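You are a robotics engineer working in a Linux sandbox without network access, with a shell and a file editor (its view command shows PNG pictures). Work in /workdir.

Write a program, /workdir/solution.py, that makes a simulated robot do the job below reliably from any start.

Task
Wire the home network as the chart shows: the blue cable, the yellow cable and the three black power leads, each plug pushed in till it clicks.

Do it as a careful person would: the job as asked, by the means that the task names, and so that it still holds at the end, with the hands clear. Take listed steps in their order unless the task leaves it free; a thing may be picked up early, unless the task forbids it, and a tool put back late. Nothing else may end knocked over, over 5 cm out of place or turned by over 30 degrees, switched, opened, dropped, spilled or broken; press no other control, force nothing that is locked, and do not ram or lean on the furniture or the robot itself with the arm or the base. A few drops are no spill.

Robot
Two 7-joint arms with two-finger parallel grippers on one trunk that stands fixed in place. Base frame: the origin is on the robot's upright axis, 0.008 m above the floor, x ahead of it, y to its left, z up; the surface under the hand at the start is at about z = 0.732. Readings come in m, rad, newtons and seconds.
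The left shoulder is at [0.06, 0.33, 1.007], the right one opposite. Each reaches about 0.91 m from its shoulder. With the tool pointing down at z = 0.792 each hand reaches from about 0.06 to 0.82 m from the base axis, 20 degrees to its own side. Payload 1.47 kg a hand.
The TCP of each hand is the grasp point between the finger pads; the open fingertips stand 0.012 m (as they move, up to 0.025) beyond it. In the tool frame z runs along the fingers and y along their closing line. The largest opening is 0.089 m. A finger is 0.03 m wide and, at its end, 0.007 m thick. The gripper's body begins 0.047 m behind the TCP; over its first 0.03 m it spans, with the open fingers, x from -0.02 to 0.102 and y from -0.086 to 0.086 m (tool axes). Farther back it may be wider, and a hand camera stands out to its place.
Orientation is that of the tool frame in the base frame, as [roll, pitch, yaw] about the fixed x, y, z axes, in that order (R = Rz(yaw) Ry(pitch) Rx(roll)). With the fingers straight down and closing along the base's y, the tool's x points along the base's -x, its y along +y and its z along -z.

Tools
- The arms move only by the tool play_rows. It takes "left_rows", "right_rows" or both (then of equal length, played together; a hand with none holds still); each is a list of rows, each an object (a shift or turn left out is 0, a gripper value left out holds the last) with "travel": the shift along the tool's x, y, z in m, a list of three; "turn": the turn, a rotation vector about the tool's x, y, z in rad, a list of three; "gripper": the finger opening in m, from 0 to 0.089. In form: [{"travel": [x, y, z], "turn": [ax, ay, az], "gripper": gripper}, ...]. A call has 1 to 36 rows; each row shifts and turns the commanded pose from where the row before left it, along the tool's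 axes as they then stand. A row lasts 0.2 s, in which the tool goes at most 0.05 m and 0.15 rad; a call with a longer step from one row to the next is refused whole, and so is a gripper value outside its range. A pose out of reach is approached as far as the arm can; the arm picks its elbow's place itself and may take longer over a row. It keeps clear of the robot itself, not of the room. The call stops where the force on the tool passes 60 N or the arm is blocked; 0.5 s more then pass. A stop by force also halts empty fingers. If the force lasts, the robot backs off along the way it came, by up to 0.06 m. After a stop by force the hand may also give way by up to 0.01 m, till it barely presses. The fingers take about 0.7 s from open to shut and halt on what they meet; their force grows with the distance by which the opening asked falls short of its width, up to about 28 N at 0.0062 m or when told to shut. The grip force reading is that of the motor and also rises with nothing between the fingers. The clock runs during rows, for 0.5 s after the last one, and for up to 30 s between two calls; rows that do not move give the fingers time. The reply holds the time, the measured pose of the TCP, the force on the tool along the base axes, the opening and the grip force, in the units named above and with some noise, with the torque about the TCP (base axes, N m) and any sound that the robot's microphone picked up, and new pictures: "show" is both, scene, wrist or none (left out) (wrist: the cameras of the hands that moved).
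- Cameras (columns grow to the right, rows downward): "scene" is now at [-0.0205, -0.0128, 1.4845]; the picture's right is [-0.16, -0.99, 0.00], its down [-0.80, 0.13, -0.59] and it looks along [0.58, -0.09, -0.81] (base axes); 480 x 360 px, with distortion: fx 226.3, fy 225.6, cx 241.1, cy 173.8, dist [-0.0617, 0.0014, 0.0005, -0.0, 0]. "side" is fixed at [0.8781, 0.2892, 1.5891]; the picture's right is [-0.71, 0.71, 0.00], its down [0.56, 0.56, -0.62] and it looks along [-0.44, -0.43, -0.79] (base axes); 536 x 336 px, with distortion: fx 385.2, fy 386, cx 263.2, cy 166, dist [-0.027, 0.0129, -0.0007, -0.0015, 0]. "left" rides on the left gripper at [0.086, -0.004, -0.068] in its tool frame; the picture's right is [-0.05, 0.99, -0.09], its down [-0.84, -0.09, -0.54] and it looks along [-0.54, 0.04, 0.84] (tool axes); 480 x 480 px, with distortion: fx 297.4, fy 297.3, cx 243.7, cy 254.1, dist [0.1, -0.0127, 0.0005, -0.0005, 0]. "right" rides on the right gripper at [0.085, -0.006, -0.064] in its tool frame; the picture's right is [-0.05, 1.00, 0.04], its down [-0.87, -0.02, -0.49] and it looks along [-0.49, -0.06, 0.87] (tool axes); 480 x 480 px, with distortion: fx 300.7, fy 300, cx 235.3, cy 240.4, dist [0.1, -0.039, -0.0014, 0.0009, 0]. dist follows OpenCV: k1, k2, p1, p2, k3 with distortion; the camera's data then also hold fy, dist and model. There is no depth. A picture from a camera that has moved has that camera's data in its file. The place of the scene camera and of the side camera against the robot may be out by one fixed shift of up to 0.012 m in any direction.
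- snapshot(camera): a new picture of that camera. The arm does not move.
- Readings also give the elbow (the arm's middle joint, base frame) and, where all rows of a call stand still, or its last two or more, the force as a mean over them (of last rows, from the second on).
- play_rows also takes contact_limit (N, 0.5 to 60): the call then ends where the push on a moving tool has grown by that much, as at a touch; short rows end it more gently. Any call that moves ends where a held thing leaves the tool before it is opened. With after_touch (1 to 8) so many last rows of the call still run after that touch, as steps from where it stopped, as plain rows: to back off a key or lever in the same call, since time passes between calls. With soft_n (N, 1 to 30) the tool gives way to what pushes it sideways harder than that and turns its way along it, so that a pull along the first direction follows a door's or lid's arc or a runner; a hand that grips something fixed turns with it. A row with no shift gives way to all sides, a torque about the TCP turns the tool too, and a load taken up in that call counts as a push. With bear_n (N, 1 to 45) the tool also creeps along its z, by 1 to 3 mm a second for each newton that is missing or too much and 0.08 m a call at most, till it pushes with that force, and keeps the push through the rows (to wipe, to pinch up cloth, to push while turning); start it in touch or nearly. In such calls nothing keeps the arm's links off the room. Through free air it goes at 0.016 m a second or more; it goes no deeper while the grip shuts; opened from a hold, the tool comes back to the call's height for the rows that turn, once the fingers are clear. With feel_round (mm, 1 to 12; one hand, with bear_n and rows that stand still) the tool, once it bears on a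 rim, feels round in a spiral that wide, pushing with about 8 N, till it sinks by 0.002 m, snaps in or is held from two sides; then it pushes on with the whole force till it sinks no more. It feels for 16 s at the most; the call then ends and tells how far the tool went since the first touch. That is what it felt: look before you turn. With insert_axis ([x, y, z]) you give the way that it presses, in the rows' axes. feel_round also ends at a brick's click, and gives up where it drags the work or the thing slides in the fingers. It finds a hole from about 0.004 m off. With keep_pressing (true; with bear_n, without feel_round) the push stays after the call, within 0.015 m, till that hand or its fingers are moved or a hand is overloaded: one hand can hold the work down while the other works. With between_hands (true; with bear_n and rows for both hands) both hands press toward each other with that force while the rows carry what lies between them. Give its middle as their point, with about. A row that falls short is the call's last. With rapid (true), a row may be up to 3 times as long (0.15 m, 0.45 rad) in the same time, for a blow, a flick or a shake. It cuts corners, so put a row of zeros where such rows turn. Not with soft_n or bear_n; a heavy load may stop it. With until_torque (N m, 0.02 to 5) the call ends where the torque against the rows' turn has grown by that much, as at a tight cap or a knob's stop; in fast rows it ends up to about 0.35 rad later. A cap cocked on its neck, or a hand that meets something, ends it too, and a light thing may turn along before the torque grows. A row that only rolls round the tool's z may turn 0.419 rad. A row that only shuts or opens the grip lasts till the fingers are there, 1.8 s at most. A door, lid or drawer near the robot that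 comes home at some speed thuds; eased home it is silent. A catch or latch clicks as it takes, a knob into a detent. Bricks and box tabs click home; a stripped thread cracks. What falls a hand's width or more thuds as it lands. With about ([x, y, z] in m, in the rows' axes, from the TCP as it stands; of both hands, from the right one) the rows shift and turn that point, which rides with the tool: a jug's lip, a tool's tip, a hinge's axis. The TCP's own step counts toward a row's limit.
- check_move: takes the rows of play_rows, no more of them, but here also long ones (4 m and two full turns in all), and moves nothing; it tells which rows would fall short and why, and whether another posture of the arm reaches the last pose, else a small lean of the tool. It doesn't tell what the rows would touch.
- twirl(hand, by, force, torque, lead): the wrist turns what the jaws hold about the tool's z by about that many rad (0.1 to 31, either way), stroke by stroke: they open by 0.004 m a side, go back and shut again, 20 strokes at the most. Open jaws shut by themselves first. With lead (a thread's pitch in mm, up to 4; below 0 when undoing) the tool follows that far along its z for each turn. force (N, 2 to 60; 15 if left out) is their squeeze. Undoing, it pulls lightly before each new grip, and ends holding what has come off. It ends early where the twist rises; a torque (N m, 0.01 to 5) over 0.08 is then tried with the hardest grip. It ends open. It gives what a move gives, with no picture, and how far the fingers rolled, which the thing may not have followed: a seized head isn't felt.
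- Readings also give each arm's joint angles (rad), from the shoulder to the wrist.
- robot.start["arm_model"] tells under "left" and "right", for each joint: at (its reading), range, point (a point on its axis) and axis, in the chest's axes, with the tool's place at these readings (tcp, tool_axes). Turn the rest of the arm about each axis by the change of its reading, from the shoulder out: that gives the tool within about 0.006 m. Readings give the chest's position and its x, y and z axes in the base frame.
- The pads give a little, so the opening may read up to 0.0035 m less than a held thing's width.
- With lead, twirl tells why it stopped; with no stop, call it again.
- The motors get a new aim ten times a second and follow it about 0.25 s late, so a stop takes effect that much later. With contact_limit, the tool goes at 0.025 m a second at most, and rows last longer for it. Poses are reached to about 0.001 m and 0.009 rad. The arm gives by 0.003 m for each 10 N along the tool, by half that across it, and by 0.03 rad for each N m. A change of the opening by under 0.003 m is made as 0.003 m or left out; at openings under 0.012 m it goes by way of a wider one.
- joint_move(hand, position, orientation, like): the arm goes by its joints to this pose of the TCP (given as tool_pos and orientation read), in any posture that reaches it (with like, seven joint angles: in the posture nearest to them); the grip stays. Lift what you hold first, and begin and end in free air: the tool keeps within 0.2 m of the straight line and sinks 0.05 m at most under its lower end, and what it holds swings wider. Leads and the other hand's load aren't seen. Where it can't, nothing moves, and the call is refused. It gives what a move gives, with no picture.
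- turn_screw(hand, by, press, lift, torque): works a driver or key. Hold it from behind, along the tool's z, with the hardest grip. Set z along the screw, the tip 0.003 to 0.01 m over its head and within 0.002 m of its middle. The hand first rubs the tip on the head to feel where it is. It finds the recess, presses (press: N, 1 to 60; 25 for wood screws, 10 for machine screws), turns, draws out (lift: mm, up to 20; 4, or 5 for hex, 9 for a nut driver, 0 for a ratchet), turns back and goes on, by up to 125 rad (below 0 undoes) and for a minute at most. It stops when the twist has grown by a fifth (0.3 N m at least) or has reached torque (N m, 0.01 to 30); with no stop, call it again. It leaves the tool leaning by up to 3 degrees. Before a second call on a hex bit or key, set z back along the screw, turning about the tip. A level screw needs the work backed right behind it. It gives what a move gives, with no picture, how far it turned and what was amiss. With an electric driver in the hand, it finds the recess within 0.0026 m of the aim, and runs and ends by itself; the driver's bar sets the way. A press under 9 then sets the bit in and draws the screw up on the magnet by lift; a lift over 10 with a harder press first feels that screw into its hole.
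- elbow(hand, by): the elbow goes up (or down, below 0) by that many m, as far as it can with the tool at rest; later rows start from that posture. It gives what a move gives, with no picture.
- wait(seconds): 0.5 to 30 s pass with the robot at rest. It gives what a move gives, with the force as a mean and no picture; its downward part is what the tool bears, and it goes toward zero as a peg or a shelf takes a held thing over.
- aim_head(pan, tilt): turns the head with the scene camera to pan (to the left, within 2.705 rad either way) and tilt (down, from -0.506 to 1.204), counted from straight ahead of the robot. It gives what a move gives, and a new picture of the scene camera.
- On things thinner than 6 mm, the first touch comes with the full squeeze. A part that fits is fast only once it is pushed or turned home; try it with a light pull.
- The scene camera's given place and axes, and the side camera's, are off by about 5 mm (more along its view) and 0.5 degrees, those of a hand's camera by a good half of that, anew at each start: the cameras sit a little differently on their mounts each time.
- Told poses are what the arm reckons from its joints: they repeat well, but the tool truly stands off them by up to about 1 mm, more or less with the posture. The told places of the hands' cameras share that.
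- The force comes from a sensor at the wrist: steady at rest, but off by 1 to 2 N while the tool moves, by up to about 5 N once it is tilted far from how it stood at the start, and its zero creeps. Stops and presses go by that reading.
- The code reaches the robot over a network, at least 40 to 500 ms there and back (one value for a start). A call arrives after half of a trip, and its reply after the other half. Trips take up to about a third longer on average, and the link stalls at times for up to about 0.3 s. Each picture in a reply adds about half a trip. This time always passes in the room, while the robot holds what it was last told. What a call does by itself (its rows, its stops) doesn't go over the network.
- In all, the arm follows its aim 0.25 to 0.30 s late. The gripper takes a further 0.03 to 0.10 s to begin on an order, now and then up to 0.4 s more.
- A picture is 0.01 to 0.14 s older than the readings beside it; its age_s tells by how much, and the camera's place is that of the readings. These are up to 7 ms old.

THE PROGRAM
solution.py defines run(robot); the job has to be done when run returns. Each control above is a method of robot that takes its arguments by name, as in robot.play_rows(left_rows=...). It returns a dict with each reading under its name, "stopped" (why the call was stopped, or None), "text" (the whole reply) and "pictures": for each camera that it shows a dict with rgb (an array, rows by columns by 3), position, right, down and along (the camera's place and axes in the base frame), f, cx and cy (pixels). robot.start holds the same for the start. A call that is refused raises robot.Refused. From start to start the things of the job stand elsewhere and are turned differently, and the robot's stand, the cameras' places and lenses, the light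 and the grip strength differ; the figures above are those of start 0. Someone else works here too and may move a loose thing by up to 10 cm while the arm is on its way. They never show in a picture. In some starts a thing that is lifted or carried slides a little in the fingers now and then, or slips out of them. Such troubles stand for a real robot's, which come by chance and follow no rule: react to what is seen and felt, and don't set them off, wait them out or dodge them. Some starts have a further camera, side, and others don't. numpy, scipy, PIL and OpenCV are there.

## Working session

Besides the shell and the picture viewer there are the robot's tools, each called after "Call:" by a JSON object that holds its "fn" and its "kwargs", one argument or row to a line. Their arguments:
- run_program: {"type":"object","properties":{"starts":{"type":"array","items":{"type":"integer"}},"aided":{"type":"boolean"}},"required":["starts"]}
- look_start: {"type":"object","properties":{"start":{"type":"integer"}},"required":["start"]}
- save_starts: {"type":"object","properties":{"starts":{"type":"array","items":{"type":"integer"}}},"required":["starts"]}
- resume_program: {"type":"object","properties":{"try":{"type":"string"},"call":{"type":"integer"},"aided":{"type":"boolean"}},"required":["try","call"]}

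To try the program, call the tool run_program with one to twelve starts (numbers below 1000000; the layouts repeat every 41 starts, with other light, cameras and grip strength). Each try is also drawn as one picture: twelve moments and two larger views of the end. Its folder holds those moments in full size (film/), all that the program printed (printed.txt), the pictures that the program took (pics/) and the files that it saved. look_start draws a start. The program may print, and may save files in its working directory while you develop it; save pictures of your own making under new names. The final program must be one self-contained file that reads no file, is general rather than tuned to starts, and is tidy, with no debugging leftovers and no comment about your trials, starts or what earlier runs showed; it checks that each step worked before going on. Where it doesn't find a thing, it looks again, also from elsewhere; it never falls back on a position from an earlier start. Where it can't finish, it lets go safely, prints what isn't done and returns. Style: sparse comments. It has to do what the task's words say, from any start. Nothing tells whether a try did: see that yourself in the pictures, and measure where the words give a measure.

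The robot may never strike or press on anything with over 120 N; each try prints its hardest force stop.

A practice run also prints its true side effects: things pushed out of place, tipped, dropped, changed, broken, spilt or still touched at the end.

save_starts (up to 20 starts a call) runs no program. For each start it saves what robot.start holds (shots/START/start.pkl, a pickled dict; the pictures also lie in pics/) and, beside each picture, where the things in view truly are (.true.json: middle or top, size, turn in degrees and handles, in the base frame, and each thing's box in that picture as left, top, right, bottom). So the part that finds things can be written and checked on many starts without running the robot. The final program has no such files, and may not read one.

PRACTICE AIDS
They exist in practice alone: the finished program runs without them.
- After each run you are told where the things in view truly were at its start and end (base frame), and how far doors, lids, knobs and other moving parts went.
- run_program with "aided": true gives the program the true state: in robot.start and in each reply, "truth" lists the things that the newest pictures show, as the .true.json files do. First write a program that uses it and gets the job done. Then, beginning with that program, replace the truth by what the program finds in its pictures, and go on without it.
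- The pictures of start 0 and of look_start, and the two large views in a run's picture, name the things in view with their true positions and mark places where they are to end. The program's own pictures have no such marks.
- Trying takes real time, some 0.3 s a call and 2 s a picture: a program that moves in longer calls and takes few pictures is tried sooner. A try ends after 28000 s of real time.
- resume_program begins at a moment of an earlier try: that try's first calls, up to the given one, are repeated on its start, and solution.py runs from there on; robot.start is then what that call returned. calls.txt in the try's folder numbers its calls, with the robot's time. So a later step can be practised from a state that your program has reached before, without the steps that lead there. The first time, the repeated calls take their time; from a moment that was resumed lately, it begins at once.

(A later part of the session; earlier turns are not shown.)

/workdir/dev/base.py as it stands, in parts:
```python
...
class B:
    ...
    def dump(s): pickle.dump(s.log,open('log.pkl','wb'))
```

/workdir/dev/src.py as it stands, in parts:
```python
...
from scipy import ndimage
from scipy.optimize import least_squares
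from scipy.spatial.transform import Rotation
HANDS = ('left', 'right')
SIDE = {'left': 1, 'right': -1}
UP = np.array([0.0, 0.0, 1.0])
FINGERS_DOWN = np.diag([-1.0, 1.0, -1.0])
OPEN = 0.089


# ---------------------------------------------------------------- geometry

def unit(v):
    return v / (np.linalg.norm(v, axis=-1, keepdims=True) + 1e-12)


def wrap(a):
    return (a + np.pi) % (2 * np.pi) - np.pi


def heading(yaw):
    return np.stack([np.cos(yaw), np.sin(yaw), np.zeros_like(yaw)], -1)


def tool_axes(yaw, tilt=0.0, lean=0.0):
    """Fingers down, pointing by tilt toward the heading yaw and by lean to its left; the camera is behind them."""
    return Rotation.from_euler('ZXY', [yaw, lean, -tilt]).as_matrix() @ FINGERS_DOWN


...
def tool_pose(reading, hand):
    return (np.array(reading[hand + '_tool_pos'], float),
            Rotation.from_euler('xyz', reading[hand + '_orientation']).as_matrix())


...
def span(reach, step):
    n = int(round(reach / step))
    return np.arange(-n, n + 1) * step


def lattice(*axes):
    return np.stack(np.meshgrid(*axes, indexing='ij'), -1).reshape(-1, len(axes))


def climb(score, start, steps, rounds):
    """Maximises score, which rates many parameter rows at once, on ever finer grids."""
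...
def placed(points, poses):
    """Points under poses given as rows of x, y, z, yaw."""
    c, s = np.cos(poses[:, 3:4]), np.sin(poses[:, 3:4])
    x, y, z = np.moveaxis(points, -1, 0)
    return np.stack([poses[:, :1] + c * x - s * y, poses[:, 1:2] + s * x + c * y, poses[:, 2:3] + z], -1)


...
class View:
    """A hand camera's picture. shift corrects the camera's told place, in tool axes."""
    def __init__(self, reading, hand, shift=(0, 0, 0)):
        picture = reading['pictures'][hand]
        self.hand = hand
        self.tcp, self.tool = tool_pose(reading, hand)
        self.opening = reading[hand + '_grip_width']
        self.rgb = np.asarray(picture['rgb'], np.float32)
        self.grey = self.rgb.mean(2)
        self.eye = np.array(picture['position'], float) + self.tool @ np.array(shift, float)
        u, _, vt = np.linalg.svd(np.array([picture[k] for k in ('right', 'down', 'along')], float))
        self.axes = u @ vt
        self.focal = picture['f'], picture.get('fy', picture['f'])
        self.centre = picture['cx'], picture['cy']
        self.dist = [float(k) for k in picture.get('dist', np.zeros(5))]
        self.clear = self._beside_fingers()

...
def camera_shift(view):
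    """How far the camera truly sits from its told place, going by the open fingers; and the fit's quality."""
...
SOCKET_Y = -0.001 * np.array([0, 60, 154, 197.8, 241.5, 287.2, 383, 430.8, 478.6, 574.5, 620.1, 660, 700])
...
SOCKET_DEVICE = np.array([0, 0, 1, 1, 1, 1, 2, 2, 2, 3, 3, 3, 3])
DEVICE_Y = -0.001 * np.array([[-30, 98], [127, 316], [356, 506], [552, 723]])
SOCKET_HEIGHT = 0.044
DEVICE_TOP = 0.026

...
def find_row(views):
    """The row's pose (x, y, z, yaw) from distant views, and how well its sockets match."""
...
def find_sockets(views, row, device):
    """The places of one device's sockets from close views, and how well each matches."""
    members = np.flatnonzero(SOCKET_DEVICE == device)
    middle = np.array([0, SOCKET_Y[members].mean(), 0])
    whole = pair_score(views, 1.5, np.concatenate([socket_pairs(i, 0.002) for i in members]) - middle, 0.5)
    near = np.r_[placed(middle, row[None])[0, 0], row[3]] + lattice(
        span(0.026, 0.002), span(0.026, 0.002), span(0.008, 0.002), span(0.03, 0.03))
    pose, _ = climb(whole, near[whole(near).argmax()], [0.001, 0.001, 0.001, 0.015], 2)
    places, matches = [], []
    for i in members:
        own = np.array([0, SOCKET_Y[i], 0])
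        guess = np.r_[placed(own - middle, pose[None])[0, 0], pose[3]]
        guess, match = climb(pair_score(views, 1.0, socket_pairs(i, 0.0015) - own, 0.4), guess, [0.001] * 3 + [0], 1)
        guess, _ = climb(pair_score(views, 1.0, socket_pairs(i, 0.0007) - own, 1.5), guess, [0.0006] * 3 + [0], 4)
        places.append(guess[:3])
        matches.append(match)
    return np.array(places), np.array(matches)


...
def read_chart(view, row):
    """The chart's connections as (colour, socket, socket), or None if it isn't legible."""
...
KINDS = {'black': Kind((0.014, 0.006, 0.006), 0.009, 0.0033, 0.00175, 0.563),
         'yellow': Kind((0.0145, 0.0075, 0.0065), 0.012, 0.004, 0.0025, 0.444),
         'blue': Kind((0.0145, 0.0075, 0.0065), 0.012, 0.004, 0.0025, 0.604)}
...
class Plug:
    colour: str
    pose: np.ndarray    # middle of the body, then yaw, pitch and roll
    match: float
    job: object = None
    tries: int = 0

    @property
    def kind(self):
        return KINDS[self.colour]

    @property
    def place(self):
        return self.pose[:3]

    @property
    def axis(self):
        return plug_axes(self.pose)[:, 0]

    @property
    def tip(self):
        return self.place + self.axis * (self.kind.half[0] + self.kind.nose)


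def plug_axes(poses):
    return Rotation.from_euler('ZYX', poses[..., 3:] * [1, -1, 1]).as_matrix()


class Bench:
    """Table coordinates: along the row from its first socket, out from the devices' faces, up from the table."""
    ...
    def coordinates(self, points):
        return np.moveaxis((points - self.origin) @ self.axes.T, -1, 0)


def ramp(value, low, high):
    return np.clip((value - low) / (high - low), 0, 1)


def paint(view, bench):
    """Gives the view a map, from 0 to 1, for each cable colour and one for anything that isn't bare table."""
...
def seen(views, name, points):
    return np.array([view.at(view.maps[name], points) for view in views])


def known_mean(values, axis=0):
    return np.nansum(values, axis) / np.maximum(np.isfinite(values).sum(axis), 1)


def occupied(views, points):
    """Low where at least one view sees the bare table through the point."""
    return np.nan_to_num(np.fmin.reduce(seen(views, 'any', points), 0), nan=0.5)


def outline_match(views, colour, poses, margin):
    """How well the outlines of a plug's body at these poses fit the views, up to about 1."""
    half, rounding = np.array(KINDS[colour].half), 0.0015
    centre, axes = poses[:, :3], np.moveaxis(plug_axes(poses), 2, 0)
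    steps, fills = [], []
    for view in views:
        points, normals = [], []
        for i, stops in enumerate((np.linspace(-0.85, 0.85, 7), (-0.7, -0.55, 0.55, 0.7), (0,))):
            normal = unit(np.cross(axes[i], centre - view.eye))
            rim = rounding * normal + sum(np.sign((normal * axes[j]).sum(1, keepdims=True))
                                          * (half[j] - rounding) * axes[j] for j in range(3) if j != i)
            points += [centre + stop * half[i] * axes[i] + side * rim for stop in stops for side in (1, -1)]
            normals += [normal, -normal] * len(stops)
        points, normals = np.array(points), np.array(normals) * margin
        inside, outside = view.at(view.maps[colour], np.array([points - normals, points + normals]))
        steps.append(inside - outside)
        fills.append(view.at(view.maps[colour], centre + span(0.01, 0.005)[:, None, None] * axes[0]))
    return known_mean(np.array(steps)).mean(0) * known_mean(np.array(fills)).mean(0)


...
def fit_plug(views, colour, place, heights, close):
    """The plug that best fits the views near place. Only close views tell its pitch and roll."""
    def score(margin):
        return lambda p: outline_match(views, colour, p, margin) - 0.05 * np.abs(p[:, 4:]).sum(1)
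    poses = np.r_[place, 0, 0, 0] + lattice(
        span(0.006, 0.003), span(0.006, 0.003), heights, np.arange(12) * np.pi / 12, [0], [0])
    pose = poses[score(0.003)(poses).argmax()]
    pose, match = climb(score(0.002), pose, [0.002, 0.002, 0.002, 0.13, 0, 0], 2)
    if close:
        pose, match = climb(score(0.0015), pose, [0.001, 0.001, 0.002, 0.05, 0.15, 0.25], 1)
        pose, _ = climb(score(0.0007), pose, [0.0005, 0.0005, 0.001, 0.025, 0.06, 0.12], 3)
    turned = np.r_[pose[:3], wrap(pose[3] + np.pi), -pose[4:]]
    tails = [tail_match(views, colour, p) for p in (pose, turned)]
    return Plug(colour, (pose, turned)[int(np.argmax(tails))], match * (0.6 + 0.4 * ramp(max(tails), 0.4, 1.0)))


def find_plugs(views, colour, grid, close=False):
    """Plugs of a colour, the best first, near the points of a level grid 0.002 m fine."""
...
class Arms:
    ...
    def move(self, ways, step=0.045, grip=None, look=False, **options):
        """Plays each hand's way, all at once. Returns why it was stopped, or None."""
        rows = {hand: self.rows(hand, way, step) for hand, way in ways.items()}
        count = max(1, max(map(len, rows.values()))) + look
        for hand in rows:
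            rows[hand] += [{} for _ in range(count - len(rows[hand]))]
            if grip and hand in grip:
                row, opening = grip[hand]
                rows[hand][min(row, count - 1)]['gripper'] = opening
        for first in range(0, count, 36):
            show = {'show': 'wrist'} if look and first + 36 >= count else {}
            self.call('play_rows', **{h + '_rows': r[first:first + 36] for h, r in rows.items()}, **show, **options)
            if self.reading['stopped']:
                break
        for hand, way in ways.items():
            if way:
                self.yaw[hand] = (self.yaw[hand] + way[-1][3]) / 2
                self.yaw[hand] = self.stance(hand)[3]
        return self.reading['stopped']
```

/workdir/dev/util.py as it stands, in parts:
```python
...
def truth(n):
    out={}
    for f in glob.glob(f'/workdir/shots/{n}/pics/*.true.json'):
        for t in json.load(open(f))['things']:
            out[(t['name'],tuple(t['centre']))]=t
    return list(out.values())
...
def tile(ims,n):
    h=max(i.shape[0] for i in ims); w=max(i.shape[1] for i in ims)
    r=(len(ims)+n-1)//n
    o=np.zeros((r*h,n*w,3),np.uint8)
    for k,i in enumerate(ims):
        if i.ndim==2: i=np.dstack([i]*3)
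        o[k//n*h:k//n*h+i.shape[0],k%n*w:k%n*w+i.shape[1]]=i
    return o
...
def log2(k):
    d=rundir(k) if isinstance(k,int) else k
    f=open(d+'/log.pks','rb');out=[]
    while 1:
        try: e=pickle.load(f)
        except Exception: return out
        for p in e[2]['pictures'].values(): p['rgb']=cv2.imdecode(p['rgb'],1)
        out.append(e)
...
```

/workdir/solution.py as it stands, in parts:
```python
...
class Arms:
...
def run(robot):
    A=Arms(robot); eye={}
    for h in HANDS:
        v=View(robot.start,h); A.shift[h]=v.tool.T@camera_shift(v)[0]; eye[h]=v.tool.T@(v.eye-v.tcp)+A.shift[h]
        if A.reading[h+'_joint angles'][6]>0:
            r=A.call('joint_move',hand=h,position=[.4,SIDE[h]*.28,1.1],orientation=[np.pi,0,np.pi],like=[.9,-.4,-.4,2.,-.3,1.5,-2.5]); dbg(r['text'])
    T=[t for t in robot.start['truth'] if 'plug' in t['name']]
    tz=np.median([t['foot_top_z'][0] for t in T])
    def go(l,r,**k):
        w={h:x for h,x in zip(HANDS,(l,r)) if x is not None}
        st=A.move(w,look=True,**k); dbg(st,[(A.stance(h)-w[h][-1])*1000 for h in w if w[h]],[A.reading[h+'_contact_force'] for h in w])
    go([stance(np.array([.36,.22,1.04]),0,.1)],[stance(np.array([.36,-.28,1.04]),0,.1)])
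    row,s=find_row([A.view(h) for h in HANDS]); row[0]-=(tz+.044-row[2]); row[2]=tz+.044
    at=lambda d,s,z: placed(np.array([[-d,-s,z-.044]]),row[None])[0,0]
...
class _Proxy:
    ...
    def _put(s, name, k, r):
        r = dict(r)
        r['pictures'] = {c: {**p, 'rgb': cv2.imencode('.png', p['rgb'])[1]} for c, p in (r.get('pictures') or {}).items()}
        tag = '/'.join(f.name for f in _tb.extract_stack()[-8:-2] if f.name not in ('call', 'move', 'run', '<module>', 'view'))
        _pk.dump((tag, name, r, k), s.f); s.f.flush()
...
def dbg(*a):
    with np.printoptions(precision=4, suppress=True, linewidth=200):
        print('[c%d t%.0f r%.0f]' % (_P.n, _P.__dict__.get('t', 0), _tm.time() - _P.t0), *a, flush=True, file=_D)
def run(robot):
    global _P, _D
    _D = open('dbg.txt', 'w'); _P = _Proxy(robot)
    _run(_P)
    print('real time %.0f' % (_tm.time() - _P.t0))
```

```bash
cd /workdir/dev; cp p5_arms.py old_arms.py; cat src.py > old_src.py
python3 - <<'E'
import re
s=open('p1_cam.py').read()
s=s.replace("from scipy.optimize import least_squares","from scipy.optimize import least_squares, linear_sum_assignment")
s=s.replace("return Rotation.from_euler('ZXY', [yaw, lean, -tilt]).as_matrix() @ FINGERS_DOWN","return Rotation.from_euler('ZXY', np.stack(np.broadcast_arrays(yaw, lean, -tilt), -1)).as_matrix() @ FINGERS_DOWN")
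s=s.replace("SIDE = {'left': 1, 'right': -1}\n","SIDE = {'left': 1, 'right': -1}\nOTHER = {'left': 'right', 'right': 'left'}\n")
s=s.replace("OPEN = 0.089\n","OPEN = 0.089\n\n\nclass Stuck(Exception):\n    \"\"\"The job can't go on.\"\"\"\n")
open('p1_cam.py','w').write(s)
s=open('p2_row.py').read()
s=s.replace("span(0.026, 0.002), span(0.026, 0.002), span(0.008, 0.002), span(0.03, 0.03))","span(0.028, 0.002), span(0.026, 0.002), span(0.016, 0.002), span(0.03, 0.03))")
s=s.replace("""    pose, _ = climb(whole, near[whole(near).argmax()], [0.001, 0.001, 0.001, 0.015], 2)""","""    values = np.concatenate([whole(part) for part in np.array_split(near, 8)])
    pose, _ = climb(whole, near[values.argmax()], [0.001, 0.001, 0.001, 0.015], 2)""")
s=s.replace("SOCKET_HEIGHT = 0.044\n","SOCKET_HEIGHT = 0.0445\n")
open('p2_row.py','w').write(s)
s=open('p4_plugs.py').read()
s=s.replace("""    pose: np.ndarray    # middle of the body, then yaw, pitch and roll
    match: float
    job: object = None
    tries: int = 0
""","""    pose: np.ndarray = None     # middle of the body, then yaw, pitch and roll
    match: float = 0.0
    socket: int = None
    seated: bool = False
    tries: int = 0
    strangers: set = field(default_factory=set)     # plugs known to be on other leads
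""")
s=s.replace("""    return known_mean(np.array(steps)).mean(0) * known_mean(np.array(fills)).mean(0)""","""    steps = known_mean(np.array(steps))
    sides, ends = steps[:14].mean(0), steps[14:].mean(0)
    return (sides + ends + 2 * np.minimum(sides, 1.5 * ends)) / 4 * known_mean(np.array(fills)).mean(0)""")
s=s.replace("[0.002, 0.002, 0.002, 0.13, 0, 0], 2)","[0.002, 0.002, 0.002 * close, 0.13, 0, 0], 2)")
s+='''

def settle(views, bench, plug):
    """Refits a plug that lies about flat on the table as lying exactly so."""
    rest = bench.table + plug.kind.half[2]
    if plug.place[2] - rest < 0.0012 and abs(plug.pose[4]) < 0.14:
        plug.pose, _ = climb(lambda poses: outline_match(views, plug.colour, poses, 0.0008),
                             np.r_[plug.pose[:2], rest, plug.pose[3], 0, 0], [0.0006, 0.0006, 0, 0.02, 0, 0], 3)
    plug.pose[2] = max(plug.pose[2], rest)


def follow(plugs, found):
    """Gives each known plug the pose of the found one that most likely is it."""
    def doubt(plug, other):
        if plug.pose is None:
            return 0.38
        moved = np.linalg.norm(plug.place - other.place) + 0.02 * abs(wrap(plug.pose[3] - other.pose[3]))
        return 0.15 + 0.3 * np.sqrt(min(moved / 0.3, 1))
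    costs = [[doubt(plug, other) - other.match for other in found] + [0] * len(plugs) for plug in plugs]
    for i, j in zip(*linear_sum_assignment(costs)) if plugs else ():
        plugs[i].match = found[j].match if j < len(found) else 0.0
        if j < len(found):
            plugs[i].pose = found[j].pose


def trace_cord(views, bench, plug, length):
    """Points along a plug's cord, as rows of x, y, z and the cord's heading."""
    point, yaw = plug.place - plug.axis * (plug.kind.half[0] + 0.009), plug.pose[3] + np.pi
    turns, steps, path, gap = span(0.77, 0.07), np.arange(0.004, 0.021, 0.002), [], 0
    while len(path) * 0.008 < length and gap < 4:
        point[2] = max(bench.table + plug.kind.cord, point[2] - 0.001)
        probes = point + heading(yaw + turns)[:, None] * steps[:, None]
        shown = np.average(known_mean(seen(views, plug.colour, probes)), 1, 0.028 - steps)
        best = (shown - 0.3 * turns ** 2).argmax()
        gap = gap + 1 if shown[best] < 0.25 else 0
        yaw += turns[best]
        point = point + 0.008 * heading(yaw)
        path.append(np.r_[point, yaw])
    return np.array(path[:len(path) - gap]).reshape(-1, 4)
'''
open('p4_plugs.py','w').write(s)
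E
cat > p5_arms.py <<'E'


# ---------------------------------------------------------------- arms

TIP = np.array([0, 0, 0.0246])
EASY_POSTURE = np.array([0.9, -0.4, -0.4, 2.0, -0.2, 1.5, -2.5])


class Arms:
    """Moves the hands through stances and keeps the latest readings."""

    def __init__(self, robot):
        self.robot = robot
        self.reading = dict(robot.start)
        self.sounds = ''
        self.aim = {hand: self.stance(hand, 0.0) for hand in HANDS}
        self.shoulder = {hand: np.add(robot.start['chest position'], robot.start['arm_model'][hand]['point'][0])
                         for hand in HANDS}
        self.shift, self.eye, self.fits = {}, {}, {hand: [] for hand in HANDS}
        for hand in HANDS:
            self.calibrate(hand)

    def call(self, name, **arguments):
        reply = getattr(self.robot, name)(**arguments)
        kept = {k: v for k, v in self.reading.items() if k.startswith(('left_', 'right_'))}
        self.reading = {**kept, **reply}
        self.sounds += str(reply.get('heard') or '')
        return self.reading

    def stance(self, hand, near_yaw=None):
        point, axes = tool_pose(self.reading, hand)
        yaw, lean, pitch = Rotation.from_matrix(axes @ FINGERS_DOWN).as_euler('ZXY')
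        near_yaw = self.aim[hand][3] if near_yaw is None else near_yaw
        return np.r_[point, near_yaw + wrap(yaw - near_yaw), -pitch, lean]

    def opening(self, hand):
        return self.reading[hand + '_grip_width']

    def pictured(self, hand):
        if hand not in (self.reading.get('pictures') or {}):
            self.call('snapshot', camera=hand)
        return self.reading

    def view(self, hand, reading=None):
        return View(reading or self.pictured(hand), hand, self.shift[hand])

    def calibrate(self, hand):
        view = View(self.pictured(hand), hand)
        shift, quality = camera_shift(view)
        self.fits[hand].append((quality, shift @ view.tool))
        least = max(0.5, max(q for q, _ in self.fits[hand]) - 0.15)
        self.shift[hand] = np.median([s for q, s in self.fits[hand] if q >= least] or [np.zeros(3)], 0)
        self.eye[hand] = (view.eye - view.tcp) @ view.tool + self.shift[hand]

    def stretch(self, hand, stances):
        """The share of the arm's comfortable reach that stances take."""
        down = tool_axes(*stances[..., 3:].T)[..., 2]
        arm = stances[..., :3] - 0.15 * down - self.shoulder[hand]
        along = (arm * down).sum(-1)
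        return np.hypot(along, np.sqrt((arm * arm).sum(-1) - along ** 2) - 0.076) / 0.628

    def rows(self, hand, way, step, swing=0.125):
        rows, last = [], self.aim[hand]
        for goal in way:
            change = goal - last
            count = max(np.linalg.norm(change[:3]) / step, (np.hypot(*change[3:5]) + abs(change[5])) / swing, 1)
            for here in np.linspace(last, goal, int(np.ceil(count)) + 1)[1:]:
                axes = tool_axes(*last[3:])
                rows.append({'travel': ((here - last)[:3] @ axes).tolist(),
                             'turn': Rotation.from_matrix(axes.T @ tool_axes(*here[3:])).as_rotvec().tolist()})
                last = here
        return rows

    def can_move(self, hand, way):
        reply = self.robot.check_move(**{hand + '_rows': self.rows(hand, way, 0.2, 0.7)[:36]})
        return 'would fall short' not in reply['text']

    def move(self, ways, step=0.045, opening=None, look=False, **options):
        """Plays each hand's way, all at once, and tells whether they got to its end."""
        rows = {hand: self.rows(hand, way, step) for hand, way in ways.items()}
        count = max(map(len, rows.values())) + look
        for hand in rows:
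            rows[hand] += [{} for _ in range(count - len(rows[hand]))]
            if opening is not None:
                rows[hand][0]['gripper'] = opening
        for first in range(0, count, 36):
            show = {'show': 'wrist'} if look and first + 36 >= count else {}
            self.call('play_rows', **{h + '_rows': r[first:first + 36] for h, r in rows.items()}, **show, **options)
            arrived = not self.reading['stopped'] and 'out of reach' not in self.reading['text']
            if not arrived:
                break
        for hand, way in ways.items():
            self.aim[hand] = way[-1] if arrived else self.stance(hand, (self.aim[hand][3] + way[-1][3]) / 2)
        return arrived

    def grip(self, hand, opening):
        self.call('play_rows', **{hand + '_rows': [{'gripper': opening}]})
        return self.opening(hand)

    def ease(self, hand):
        """Brings an arm whose joints have wandered back to an easy posture."""
        off = np.abs(self.reading[hand + '_joint angles'] - EASY_POSTURE)
        if (off > [1.9, 1.5, 1.9, 2.0, 1.6, 1.25, 2.0]).any():
            try:
                self.call('joint_move', hand=hand, position=[0.4, SIDE[hand] * 0.3, 1.1],
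                          orientation=[np.pi, 0, np.pi], like=EASY_POSTURE.tolist())
            except self.robot.Refused:
                return
            self.aim[hand] = self.stance(hand, 0.0)
E
cat > p6_plan.py <<'E'


# ---------------------------------------------------------------- planning

CARRY_HEIGHT = 0.065
ROOMY = 0.075       # a plug this far from the devices can be taken even when the sockets are full


@dataclass
class Hold:
    """A plug in a hand: its tip in the tool frame, and the hand's tilt and extra yaw when the plug is level."""
    hand: str
    plug: Plug
    tip: np.ndarray
    tilt: float
    turn: float
    firm: bool

    def at(self, tip, yaw, lean=0.0):
        return stance(tip, yaw + self.turn, self.tilt, lean, of=self.tip)


def in_room(points, stances):
    """Tool frame points for each of several stances."""
    return np.einsum('nij,kj->nki', tool_axes(*stances[:, 3:].T), points) + stances[:, None, :3]


def backed(one, by):
    return np.r_[one[:3] - by * tool_axes(*one[3:])[:, 2], one[3:]]


def moved(one, by):
    return np.r_[one[:3] + by, one[3:]]


def within_wrist(hand, bench, stances):
    """The same finger positions, with the hand turned half round where the wrist needs that."""
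    yaw = wrap(stances[:, 3] - bench.yaw)
    flip = SIDE[hand] * yaw < -0.5
    turned = np.c_[stances[:, :3], bench.yaw + yaw + flip * np.pi * SIDE[hand], stances[:, 4:]]
    turned[flip, 4:] *= -1
    return turned


def hand_outline(opening):
    profile = [(0.015, 0.007, 0), (0.0155, 0.012, 0.016), (0.0175, 0.015, 0.03), (0.018, 0.019, 0.046),
               (0.018, 0.033, 0.061), (0.018, 0.04, 0.072)]
    fingers = [lattice([-x, 0, x], [-opening / 2 - y, opening / 2 + y], [TIP[2] - back]) for x, y, back in profile]
    return np.concatenate(fingers + [lattice([-0.028, 0.028], [-0.065, 0, 0.065], [-0.047]),
                                     lattice([0.065, 0.105], [-0.025, 0.025], [-0.047, -0.09]),
                                     lattice([-0.07, 0.05], [-0.05, 0.05], [-0.1])])


def clearance(bench, taken, stances, opening, device_top=0.074):
    """How far the hand stays from the devices, the aerials, the chart and the plugs in the taken sockets."""
    along, out, up = bench.coordinates(in_room(hand_outline(opening), stances))
    blocks = [(-0.06, 0.76, 0.002, device_top), (0.53, 0.75, -0.06, 0.2), (0.0, 0.72, -0.115, 0.3)]
    blocks += [(s - 0.008, s + 0.008, 0.042, 0.052) for s in taken]
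    gaps = [np.max([first - along, along - last, out - front, up - top], 0) for first, last, front, top in blocks]
    return np.min(gaps, (0, 2))


def clutter(views, stances, inner, opening):
    """The share of the fingertips' way, down and shut, that something seems to lie in."""
    across = np.linspace(inner, opening / 2 + 0.008, 6)
    points = lattice(span(0.016, 0.002), np.r_[across, -across], TIP[2] - np.array([0.0005, 0.004, 0.008]))
    blocked = ramp(occupied(views, in_room(points, stances)), 0.4, 0.75)
    return blocked.reshape(len(stances), -1, 3).max(2).mean(1)


def plug_grasps(plug, floor, opening):
    """Stances that take a plug by its sides; how much of a side the pad covers; whether they leave its end free."""
    half, axes = np.array(plug.kind.half), plug_axes(np.r_[plug.pose[:5], 0])
    shift, tilt, lean, lift = lattice([-0.007, -0.011, -0.016, -0.02, 0, 0.007, 0.013, 0.019],
                                      [0.12, 0.04, 0.25, 0.4, -0.2, -0.4], span(0.3, 0.1), [0.0015, 0.0055]).T
    tool = tool_axes(plug.pose[3], tilt, lean)
    down = tool_axes(plug.pose[3], 0 * tilt, lean)[:, :, 2]
    tips = plug.place + shift[:, None] * axes[:, 0]
    lowest = tips[:, 2] - 0.0145 * np.abs(tool[:, 2, 0]) - (opening / 2 + 0.007) * np.abs(tool[:, 2, 1])
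    tips = tips + down * np.minimum((lowest - floor - lift) / -down[:, 2], half[2] + 0.002)[:, None]
    side = plug.place + lattice(np.linspace(-1, 1, 15), [0], np.linspace(-0.93, 0.93, 12)) * half @ axes.T
    x, _, z = np.einsum('nki,nij->jnk', side - tips[:, None], tool)
    covered = ((np.abs(x) < 0.015) & (z < -0.0005)).mean(1)
    level = tilt - plug.pose[4]
    ready = (shift < -0.005) & (level > 0) & (level < 0.48) & (np.abs(lean) < 0.15) & (covered > 0.3)
    return np.c_[tips - tool @ TIP, np.full_like(tilt, plug.pose[3]), tilt, lean], covered, ready


def crowding(views, poses):
    """How much lies where plugs at these poses (x, y, z, yaw) and the fingers round them would be."""
    patch = lattice(span(0.039, 0.003), span(0.03, 0.003), [0])
    weight = np.exp(-(patch[:, 0] / 0.034) ** 4 - (patch[:, 1] / 0.024) ** 4)
    shown = seen(views, 'any', placed(patch, poses))
    return np.where(np.isfinite(shown).any(0), ramp(known_mean(shown), 0.1, 0.6), 0.5) @ weight / weight.sum()
E
cat > p7_job.py <<'E'


# ---------------------------------------------------------------- the job

class Wiring:
    def __init__(self, robot):
        self.arms = Arms(robot)
        self.bench = None
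        self.sockets = np.zeros((len(SOCKET_Y), 3))
        self.links = []
        self.plugs = [Plug(colour) for colour in ['black'] * 6 + ['yellow'] * 2 + ['blue'] * 2]
        self.views = []
        self.hold = None

    # ---- getting about

    def camera(self, hand, along, out, up, tilt):
        return stance(self.bench.point(along, out, up), self.bench.yaw, tilt, of=self.arms.eye[hand])

    def over(self, hand, goal, height=0.115):
        """A way to the goal that keeps the hand high, and away from the devices while it turns."""
        start, way = self.arms.aim[hand], []
        turning = abs(goal[3] - start[3]) > 0.3
        for one in (start, goal):
            _, out, up = self.bench.coordinates(one[:3])
            high = moved(one, UP * max(0, height - up))
            way.append([high, moved(high, self.bench.out * max(0, 0.09 - out) * turning)])
        way = [start] + way[0] + way[1][::-1] + [goal]
        return [b for a, b in zip(way, way[1:]) if not np.allclose(a, b)] or [goal]

    def look(self, goals):
        if not self.arms.move({hand: self.over(hand, goal) for hand, goal in goals.items()}, opening=OPEN, look=True):
            for hand, goal in goals.items():
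                self.arms.move({hand: self.over(hand, goal)}, contact_limit=15)
        return [paint(self.arms.view(hand), self.bench) for hand in goals]

    def park(self, *hands):
        goals = {hand: self.camera(hand, 0.35 - SIDE[hand] * 0.47, 0.23, 0.27, 0.05) for hand in hands}
        ways = {hand: self.over(hand, goal) for hand, goal in goals.items() if not np.allclose(goal, self.arms.aim[hand])}
        if ways:
            self.arms.move(ways)

    def withdraw(self, hand):
        start = backed(self.arms.aim[hand], 0.035)
        up = self.bench.coordinates(start[:3])[2]
        self.arms.move({hand: [start, moved(start, UP * max(0.005, 0.115 - up))]}, step=0.02)

    def taken(self):
        return [self.bench.coordinates(self.sockets[plug.socket])[0] for plug in self.plugs if plug.seated]

    def nearest_hand(self, point):
        return min(HANDS, key=lambda hand: np.linalg.norm(point - self.arms.shoulder[hand]))

    # ---- getting to know the place

    def find_devices(self):
        for hand in HANDS:
            self.arms.ease(hand)
        for x, y, z, tilt in ((0.36, 0.25, 1.04, 0.1), (0.42, 0.2, 1.08, 0.15), (0.32, 0.3, 1.1, 0.1)):
            self.arms.move({hand: [stance(np.array([x, SIDE[hand] * y - 0.03, z]), 0.0, tilt)] for hand in HANDS},
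                           opening=OPEN, look=True)
            for hand in HANDS:
                self.arms.calibrate(hand)
            row, match = find_row([self.arms.view(hand) for hand in HANDS])
            dbg('row', row, match)
            if match > 0.25:
                self.bench = Bench(row, row[2] - SOCKET_HEIGHT)
                if self.measure_sockets():
                    return
        raise Stuck('the devices were not found')

    def measure_sockets(self):
        matches = np.zeros(len(SOCKET_Y))
        for devices in ((0, 2), (1, 3)):
            readings = {hand: [] for hand in HANDS}
            for aside, *rest in ((-0.04, 0.15, 0.14, 0.42), (0, 0.105, 0.195, 0.1), (0.04, 0.15, 0.14, 0.42)):
                self.look({hand: self.camera(hand, aside - SOCKET_Y[SOCKET_DEVICE == device].mean(), *rest)
                           for hand, device in zip(HANDS, devices)})
                for hand in HANDS:
                    self.arms.calibrate(hand)
                    readings[hand].append(self.arms.reading)
            for hand, device in zip(HANDS, devices):
                views, own = [self.arms.view(hand, reading) for reading in readings[hand]], SOCKET_DEVICE == device
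                self.sockets[own], matches[own] = find_sockets(views, self.bench.row, device)
        x, y, z = self.sockets.T
        line = np.polyfit(y, x, 1)
        dbg('sockets', matches, (np.polyval(line, y) - x) * 1000, (z - z.mean()) * 1000, np.diff(y) * -1000)
        if matches.mean() < 0.7 or np.abs(np.polyval(line, y) - x).max() > 0.004 or np.ptp(z) > 0.007:
            return False
        row = np.array([np.polyval(line, y[0]), y[0], z.mean(), -np.arctan(line[0])])
        self.bench = Bench(row, row[2] - SOCKET_HEIGHT)
        return True

    def read_links(self):
        readings = []
        for hand, along, out in (('left', 0.3, 0.15), ('left', 0.38, 0.17), ('left', 0.24, 0.13),
                                 ('right', 0.46, 0.13), ('right', 0.38, 0.15), ('right', 0.32, 0.19)):
            self.park(OTHER[hand])
            links = read_chart(self.look({hand: self.camera(hand, along, out, 0.27, 0.85)})[0], self.bench.row)
            dbg('chart', links)
            if links:
                readings.append(sorted(links))
                if readings.count(readings[-1]) > 1:
                    break
        if not readings:
            raise Stuck('the chart could not be read')
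        self.links = sorted(max(readings, key=readings.count), key=lambda link: (
            list(KINDS).index(link[0]), abs(SOCKET_Y[link[1]] + SOCKET_Y[link[2]] - SOCKET_Y[-1])))

    def touch_table(self):
        """Finds the table's height with the shut fingers, at a bare spot for each hand."""
        heights = []
        for hand in HANDS:
            self.park(OTHER[hand])
            spots = self.bench.point(*lattice(0.35 - SIDE[hand] * np.arange(0.1, 0.38, 0.02),
                                              np.arange(0.07, 0.25, 0.01), [0]).T)
            spot = spots[crowding(self.views, np.c_[spots, np.full(len(spots), self.bench.yaw)]).argmin()]
            down = stance(spot, self.bench.yaw, of=TIP)
            self.arms.move({hand: self.over(hand, moved(down, UP * 0.025))}, opening=0.015)
            self.arms.move({hand: [moved(down, UP * 0.005)]}, step=0.004, contact_limit=5)
            if not self.arms.move({hand: [moved(down, UP * -0.007)]}, step=0.001, contact_limit=3.5):
                heights.append(self.arms.stance(hand)[2] - TIP[2])
            dbg('touch', hand, heights, self.bench.table, self.arms.reading[hand + '_contact_force'])
            self.withdraw(hand)
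        heights = [h for h in heights if abs(h - self.bench.table) < 0.005 and h < min(heights) + 0.0022]
        if heights:
            self.bench = Bench(self.bench.row, np.mean(heights))

    # ---- finding plugs

    def loose(self, colour=None):
        return [plug for plug in self.plugs if not plug.seated and colour in (None, plug.colour)]

    def survey(self):
        self.views = []
        for aside, *rest in ((0.35, 0.27, 0.27, -0.15), (0.15, 0.27, 0.27, -0.15),
                             (0.15, 0.21, 0.25, 0.05), (0.35, 0.21, 0.25, 0.05)):
            self.views += self.look({hand: self.camera(hand, 0.35 - SIDE[hand] * aside, *rest) for hand in HANDS})
        along = np.arange(-0.13, 0.86, 0.002)[None]
        table = self.bench.point(along, np.arange(0.004, 0.34, 0.002)[:, None], 0.007)
        tops = self.bench.point(along, np.arange(-0.08, 0.01, 0.002)[:, None], 0.078)
        for colour in KINDS:
            plugs = self.loose(colour)
            found = find_plugs(self.views, colour, table) if plugs else []
            if sum(other.match > 0.4 for other in found) < len(plugs):
                found += [other for other in find_plugs(self.views, colour, tops) if other.match > 0.5]
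            follow(plugs, found)
            dbg('survey', colour, np.round([f.match for f in found[:9]], 2), [tell(self, p) for p in plugs])
        for hand in HANDS:
            self.arms.ease(hand)

    def inspect(self, hand, plug):
        """Measures a plug from close by. Returns the views, or None if it isn't where it was."""
        along, out, up = self.bench.coordinates(plug.place)
        up = 0.078 if up > 0.06 else 0.007
        views = []
        for aside, nearer, tilt in ((-0.07, 0.08, -0.05), (0.07, 0.08, -0.05), (0, -0.02, -0.22)):
            views += self.look({hand: self.camera(
                hand, along + SIDE[hand] * aside, max(out + nearer, 0.075), up + 0.188, tilt)})
        near = span(0.016, 0.002)
        found = find_plugs(views, plug.colour, self.bench.point(along + near, out + near[:, None], up), close=True)
        found = [other for other in found if other.match > 0.3]
        if not found:
            dbg('inspect: none')
            return None
        best = max(found, key=lambda other: other.match - 20 * np.linalg.norm((other.place - plug.place)[:2]))
        raw = best.pose.copy()  # dbg
        settle(views, self.bench, best)
        plug.pose, plug.match = best.pose, best.match
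        dbg('inspect', tell(self, plug, True), 'raw', round((raw[2] - self.bench.table) * 1000, 1), raw[4:])
        return views

    # ---- taking and laying down

    def hand_for(self, plug):
        """The hand that best reaches both the plug and its socket, else the one nearest the plug."""
        effort = {}
        for hand in HANDS if plug.socket is not None else ():
            flip = SIDE[hand] * wrap(plug.pose[3] - self.bench.yaw) < -0.5
            mouth = self.sockets[plug.socket] + self.bench.out * 0.012
            stretch = self.arms.stretch(hand, np.array([stance(plug.place, plug.pose[3], 0.25, of=TIP),
                                                        stance(mouth, self.bench.yaw, 0.25, of=TIP)])).max()
            if stretch < 1:
                effort[hand] = stretch + 0.3 * flip
        return min(effort, key=effort.get) if effort else self.nearest_hand(plug.place)

    def fits_socket(self, hand, stances):
        return (self.arms.stretch(hand, stances) < 1) & (clearance(self.bench, [], stances, 0.015, 0.0) > 0)

    def plan_grasp(self, hand, plug, views, to_use):
        """The best stance for taking the plug, the opening, whether it suits the socket, and how cluttered it is."""
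        opening = 2 * plug.kind.half[1] + 0.011
        up = self.bench.coordinates(plug.place)[2]
        floor = up - plug.kind.half[2] if up > 0.06 else 0.0
        stances, covered, ready = plug_grasps(plug, self.bench.table + floor, opening)
        stances = within_wrist(hand, self.bench, stances)
        gap = clearance(self.bench, self.taken(), stances, opening, floor - 0.006 if floor else 0.074)
        able = (gap > 0.003) & (covered > 0.14) & (self.arms.stretch(hand, stances) < 1.015)
        if not able.any():
            return None
        stances, covered, ready, gap = stances[able], covered[able], ready[able], gap[able]
        if plug.socket is not None:
            mouth = self.sockets[plug.socket] + self.bench.out * 0.012
            ready &= self.fits_socket(hand, np.array([
                stance(mouth, one[3] - wrap(plug.pose[3] - self.bench.yaw), one[4], of=TIP) for one in stances]))
        blocked = clutter(views, stances, plug.kind.half[1] + 0.0025, opening)
        cost = (12 * blocked - covered + 0.5 * np.abs(stances[:, 5]) + 0.2 * np.abs(np.abs(stances[:, 4]) - 0.12)
                + 0.4 * (to_use & ~ready) + 30 * np.maximum(0, 0.008 - gap))
        k = cost.argmin()
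        dbg('grasp', stances[k], 'cov %.2f ready %d blocked %.3f gap %.3f' % (covered[k], ready[k], blocked[k], gap[k]))
        return stances[k], opening, bool(ready[k]), blocked[k]

    def fetch(self, plug, to_use):
        """Takes a plug in hand; where it can't be got at, shifts it instead. Tells whether it is held."""
        plug.tries += 1
        hand = self.hand_for(plug) if plug.tries % 3 else self.nearest_hand(plug.place)
        dbg('FETCH', hand, tell(self, plug), 'socket', plug.socket, 'tries', plug.tries)
        self.park(OTHER[hand])
        views = self.inspect(hand, plug)
        if not views:
            return False
        grasp = self.plan_grasp(hand, plug, views, to_use)
        if (not grasp or grasp[3] > 0.045 or plug.tries % 4 == 0) and self.tow(plug, views):
            return False
        if not grasp:
            self.shove(plug)
            return False
        return self.pick(hand, plug, *grasp[:3])

    def pick(self, hand, plug, goal, opening, ready):
        arms = self.arms
        if not arms.move({hand: self.over(hand, backed(goal, 0.042))}, step=0.03, opening=opening, look=True):
            return False
        view = paint(arms.view(hand), self.bench)
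        pose, match = climb(lambda poses: outline_match([view], plug.colour, poses, 0.0015),
                            plug.pose, [0.0007, 0.0007, 0, 0.03, 0, 0], 1)
        dbg('hover', match, (pose - plug.pose)[:4] * 1000)
        if match < 0.4 * plug.match or np.linalg.norm(pose[:3] - plug.place) > 0.004:
            self.withdraw(hand)
            return False
        if arms.move({hand: [backed(goal, 0.014)]}, step=0.005, contact_limit=6):
            arms.move({hand: [goal]}, step=0.002, contact_limit=5)
        short = np.linalg.norm(arms.stance(hand)[:3] - goal[:3])
        width = arms.grip(hand, 0) if short < 0.005 else 0
        spare = width - 2 * plug.kind.half[1]
        dbg('pick short %.4f width %.4f' % (short, width), arms.reading[hand + '_contact_force'])
        if not -0.004 < spare < 0.0022:
            arms.grip(hand, opening)
            self.withdraw(hand)
            return False
        point, tool = tool_pose(arms.reading, hand)
        axis = plug.axis @ tool
        self.hold = Hold(hand, plug, (plug.tip - point) @ tool * [1, 0, 1], np.arctan(-axis[2] / axis[0]),
                         np.pi * SIDE[hand] * (axis[0] > 0), ready and short < 0.003 and abs(spare) < 0.0012)
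        arms.move({hand: [backed(arms.aim[hand], 0.028)]}, step=0.01)
        return self.holding()

    def holding(self):
        if self.hold and self.arms.opening(self.hold.hand) < 0.009:
            dbg('LOST', self.arms.opening(self.hold.hand))
            self.release()
        return self.hold is not None

    def release(self):
        hand, kind, self.hold = self.hold.hand, self.hold.plug.kind, None
        self.arms.grip(hand, 2 * kind.half[1] + 0.011)
        self.withdraw(hand)

    def held(self):
        """The held plug's tip and yaw; its pose is brought up to date."""
        hold, now = self.hold, self.arms.stance(self.hold.hand)
        tip, yaw, kind = now[:3] + tool_axes(*now[3:]) @ hold.tip, now[3] - hold.turn, hold.plug.kind
        hold.plug.pose = np.r_[tip - heading(yaw) * (kind.half[0] + kind.nose), yaw, 0, 0]
        return tip, yaw

    def carry(self, *goals):
        hand = self.hold.hand
        way = self.over(hand, goals[0], CARRY_HEIGHT + self.hold.tip[2]) + list(goals[1:])
        arrived = self.arms.move({hand: way}, step=0.022)
        self.held()
        return self.holding() and arrived

    def partner(self, plug):
        others = [a + b - plug.socket for _, a, b in self.links if plug.socket in (a, b)]
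        return next((other for other in self.plugs if other.socket in others), None)

    def lay_down(self):
        """Lays the held plug on a bare spot, within reach of the hand that is to plug it in."""
        hold, bench = self.hold, self.bench
        plug, yaw = hold.plug, self.held()[1]
        along, out, turn = lattice(np.arange(-0.05, 0.76, 0.015), np.arange(0.1, 0.26, 0.01), span(0.5, 0.5)).T
        yaws = bench.yaw + np.clip(yaw - bench.yaw + turn, -1.9, 1.9)
        places = bench.point(along, out, 0.003)
        tips = places + heading(yaws) * (plug.kind.half[0] + plug.kind.nose) + UP * (plug.kind.half[2] - 0.0025)
        stances = np.c_[tips - tool_axes(yaws + hold.turn, hold.tilt) @ hold.tip, yaws + hold.turn,
                        np.tile([hold.tilt, 0], (len(yaws), 1))]
        way = places - plug.place
        cost = np.linalg.norm(way, axis=1) + np.maximum(0, -way @ plug.axis) / 2 + 0.06 * np.abs(turn)
        cost += 10 * np.maximum(0, self.arms.stretch(hold.hand, stances) - 0.96)
        cost += SIDE[hold.hand] * (stances[:, 3] - bench.yaw) < -0.5
        if plug.socket is not None:
            cost += 10 * np.maximum(0, self.arms.stretch(self.nearest_hand(self.sockets[plug.socket]), stances) - 0.88)
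            cost += 10 * np.maximum(0, np.linalg.norm(places - self.partner(plug).place, axis=1) - plug.kind.length + 0.05)
        best = np.argsort(cost)[:700]
        crowd = crowding(self.views, np.c_[places, yaws][best])
        k = best[(cost[best] + 4 * crowd).argmin()]
        dbg('lay down', along[k], out[k], yaws[k], 'crowd', crowd[(cost[best] + 4 * crowd).argmin()])
        if self.carry(moved(stances[k], UP * 0.02)):
            self.arms.move({hold.hand: [stances[k]]}, step=0.003, contact_limit=4)
        if self.hold:
            self.set_down()

    def set_down(self):
        """Lowers the held plug onto whatever is under it and lets go."""
        hand = self.hold.hand
        drop = self.held()[0][2] - self.bench.table - self.hold.plug.kind.half[2]
        if drop > 0.012:
            self.arms.move({hand: [moved(self.arms.aim[hand], -UP * drop)]}, step=0.003, contact_limit=4)
            self.held()
        self.release()

    # ---- shifting a plug that can't be got at

    def tow(self, plug, close_views):
        """Drags a plug to a freer place by its cord. Tells whether there was a place to take the cord."""
        bench, arms, opening = self.bench, self.arms, 0.018
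        views = close_views + self.views
        cord = trace_cord(views, bench, plug, 0.34)[2:]
        if not len(cord):
            return False
        hand = self.nearest_hand(plug.place)
        stances = within_wrist(hand, bench, np.c_[cord[:, :2], np.full(len(cord), bench.table + TIP[2]),
                                                  cord[:, 3] + np.pi, np.zeros((len(cord), 2))])
        leash = np.linalg.norm(cord[:, :3] - plug.place, axis=1)
        gap = clearance(bench, self.taken(), stances, opening)
        cost = leash + 2 * clutter(views, stances + np.r_[UP * 0.002, 0, 0, 0], plug.kind.cord + 0.004, opening)
        cost += (gap < 0.003) + (bench.coordinates(cord[:, :3])[1] > 0.295) + (arms.stretch(hand, stances) > 1.01)
        k = cost.argmin()
        dbg('tow cord', len(cord), 'leash', leash[k], 'cost', cost[k], bench.coordinates(cord[k, :3]))
        if cost[k] > 0.6:
            return False
        way = cord[k, :3] - plug.place
        turn, travel = lattice(span(1.2, 0.1), np.arange(0.04, 0.17, 0.01)).T
        yaws = np.arctan2(way[1], way[0]) + turn
        places = np.r_[plug.place[:2], bench.table + 0.003] + heading(yaws) * travel[:, None]
        ends = places + heading(yaws) * leash[k]
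        along, out, _ = bench.coordinates(ends)
        cost = (travel + 0.03 * np.abs(turn) + 1.5 * crowding(views, np.c_[places, yaws])
                + 4 * np.maximum(0, ROOMY + 0.01 - bench.coordinates(places)[1])
                + (np.abs(out - 0.18) > 0.11) + (np.abs(along - 0.35) > 0.42))
        j = cost.argmin()
        dbg('tow to', bench.coordinates(places[j]), along[j], out[j], turn[j], cost[j])
        end = np.r_[ends[j, :2], stances[k, 2] + 0.02, stances[k, 3:]]
        end[3] = bench.yaw + SIDE[hand] * max(-0.5, SIDE[hand] * (end[3] + turn[j] / 2 - bench.yaw))
        self.park(OTHER[hand])
        if arms.move({hand: self.over(hand, backed(stances[k], 0.04))}, step=0.03, opening=opening):
            if arms.move({hand: [backed(stances[k], 0.004)]}, step=0.004, contact_limit=6):
                arms.move({hand: [backed(stances[k], -0.003)]}, step=0.001, contact_limit=3.5)
            arms.move({hand: [backed(arms.stance(hand), 0.0004)]})
            width = arms.grip(hand, 0)
            dbg('pinch', width, arms.stance(hand)[2] - stances[k, 2], arms.reading[hand + '_contact_force'])
            arms.move({hand: [backed(stances[k], 0.02), end]}, step=0.012)
            arms.move({hand: [backed(arms.aim[hand], -0.012)]}, step=0.004, contact_limit=5)
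            arms.grip(hand, 0.03)
        self.withdraw(hand)
        return True

    def shove(self, plug):
        """Pushes a plug by its tip, along and away from the plank, so that its cord bows out."""
        bench, arms, hand = self.bench, self.arms, self.nearest_hand(plug.place)
        along, out, _ = bench.coordinates(plug.tip)
        toward = -np.sign(plug.axis @ bench.along)

        def at(on, away):
            point = bench.point(along + toward * (on - 0.007), max(out, 0.0175) + away, 0.003)
            return stance(point, bench.yaw, 0.1, of=TIP)
        dbg('shove')
        self.park(OTHER[hand])
        if (arms.move({hand: self.over(hand, backed(at(-0.01, 0.005), 0.04))}, step=0.03, opening=0)
                and arms.move({hand: [at(-0.01, 0.003), at(-0.006, 0)]}, step=0.003, contact_limit=5)):
            arms.move({hand: [at(0.006, 0), at(0.075, 0.018)]}, step=0.004, contact_limit=8)
        self.withdraw(hand)

    # ---- telling the black leads apart

    def tug(self, others):
        """Draws the held plug outward while the other hand watches the far plugs. Returns the one that follows."""
        bench, hold = self.bench, self.hold
        plug, watcher = hold.plug, OTHER[hold.hand]
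        spread = [bench.coordinates(other.place)[0] for other in others]
        middle = (min(spread) + max(spread)) / 2
        grid = bench.point(middle + span(0.28, 0.002), np.arange(0.004, 0.32, 0.002)[:, None], 0.007)

        def watch():
            follow(others, find_plugs([paint(self.arms.view(watcher), bench)], 'black', grid))
            return np.array([other.place for other in others])
        self.look({watcher: self.camera(watcher, middle, 0.28, 0.32, 0.05)})
        before = watch()
        tip, yaw = self.held()
        along, out, _ = bench.coordinates(tip)
        last = 0.35 - SIDE[hold.hand] * 0.46
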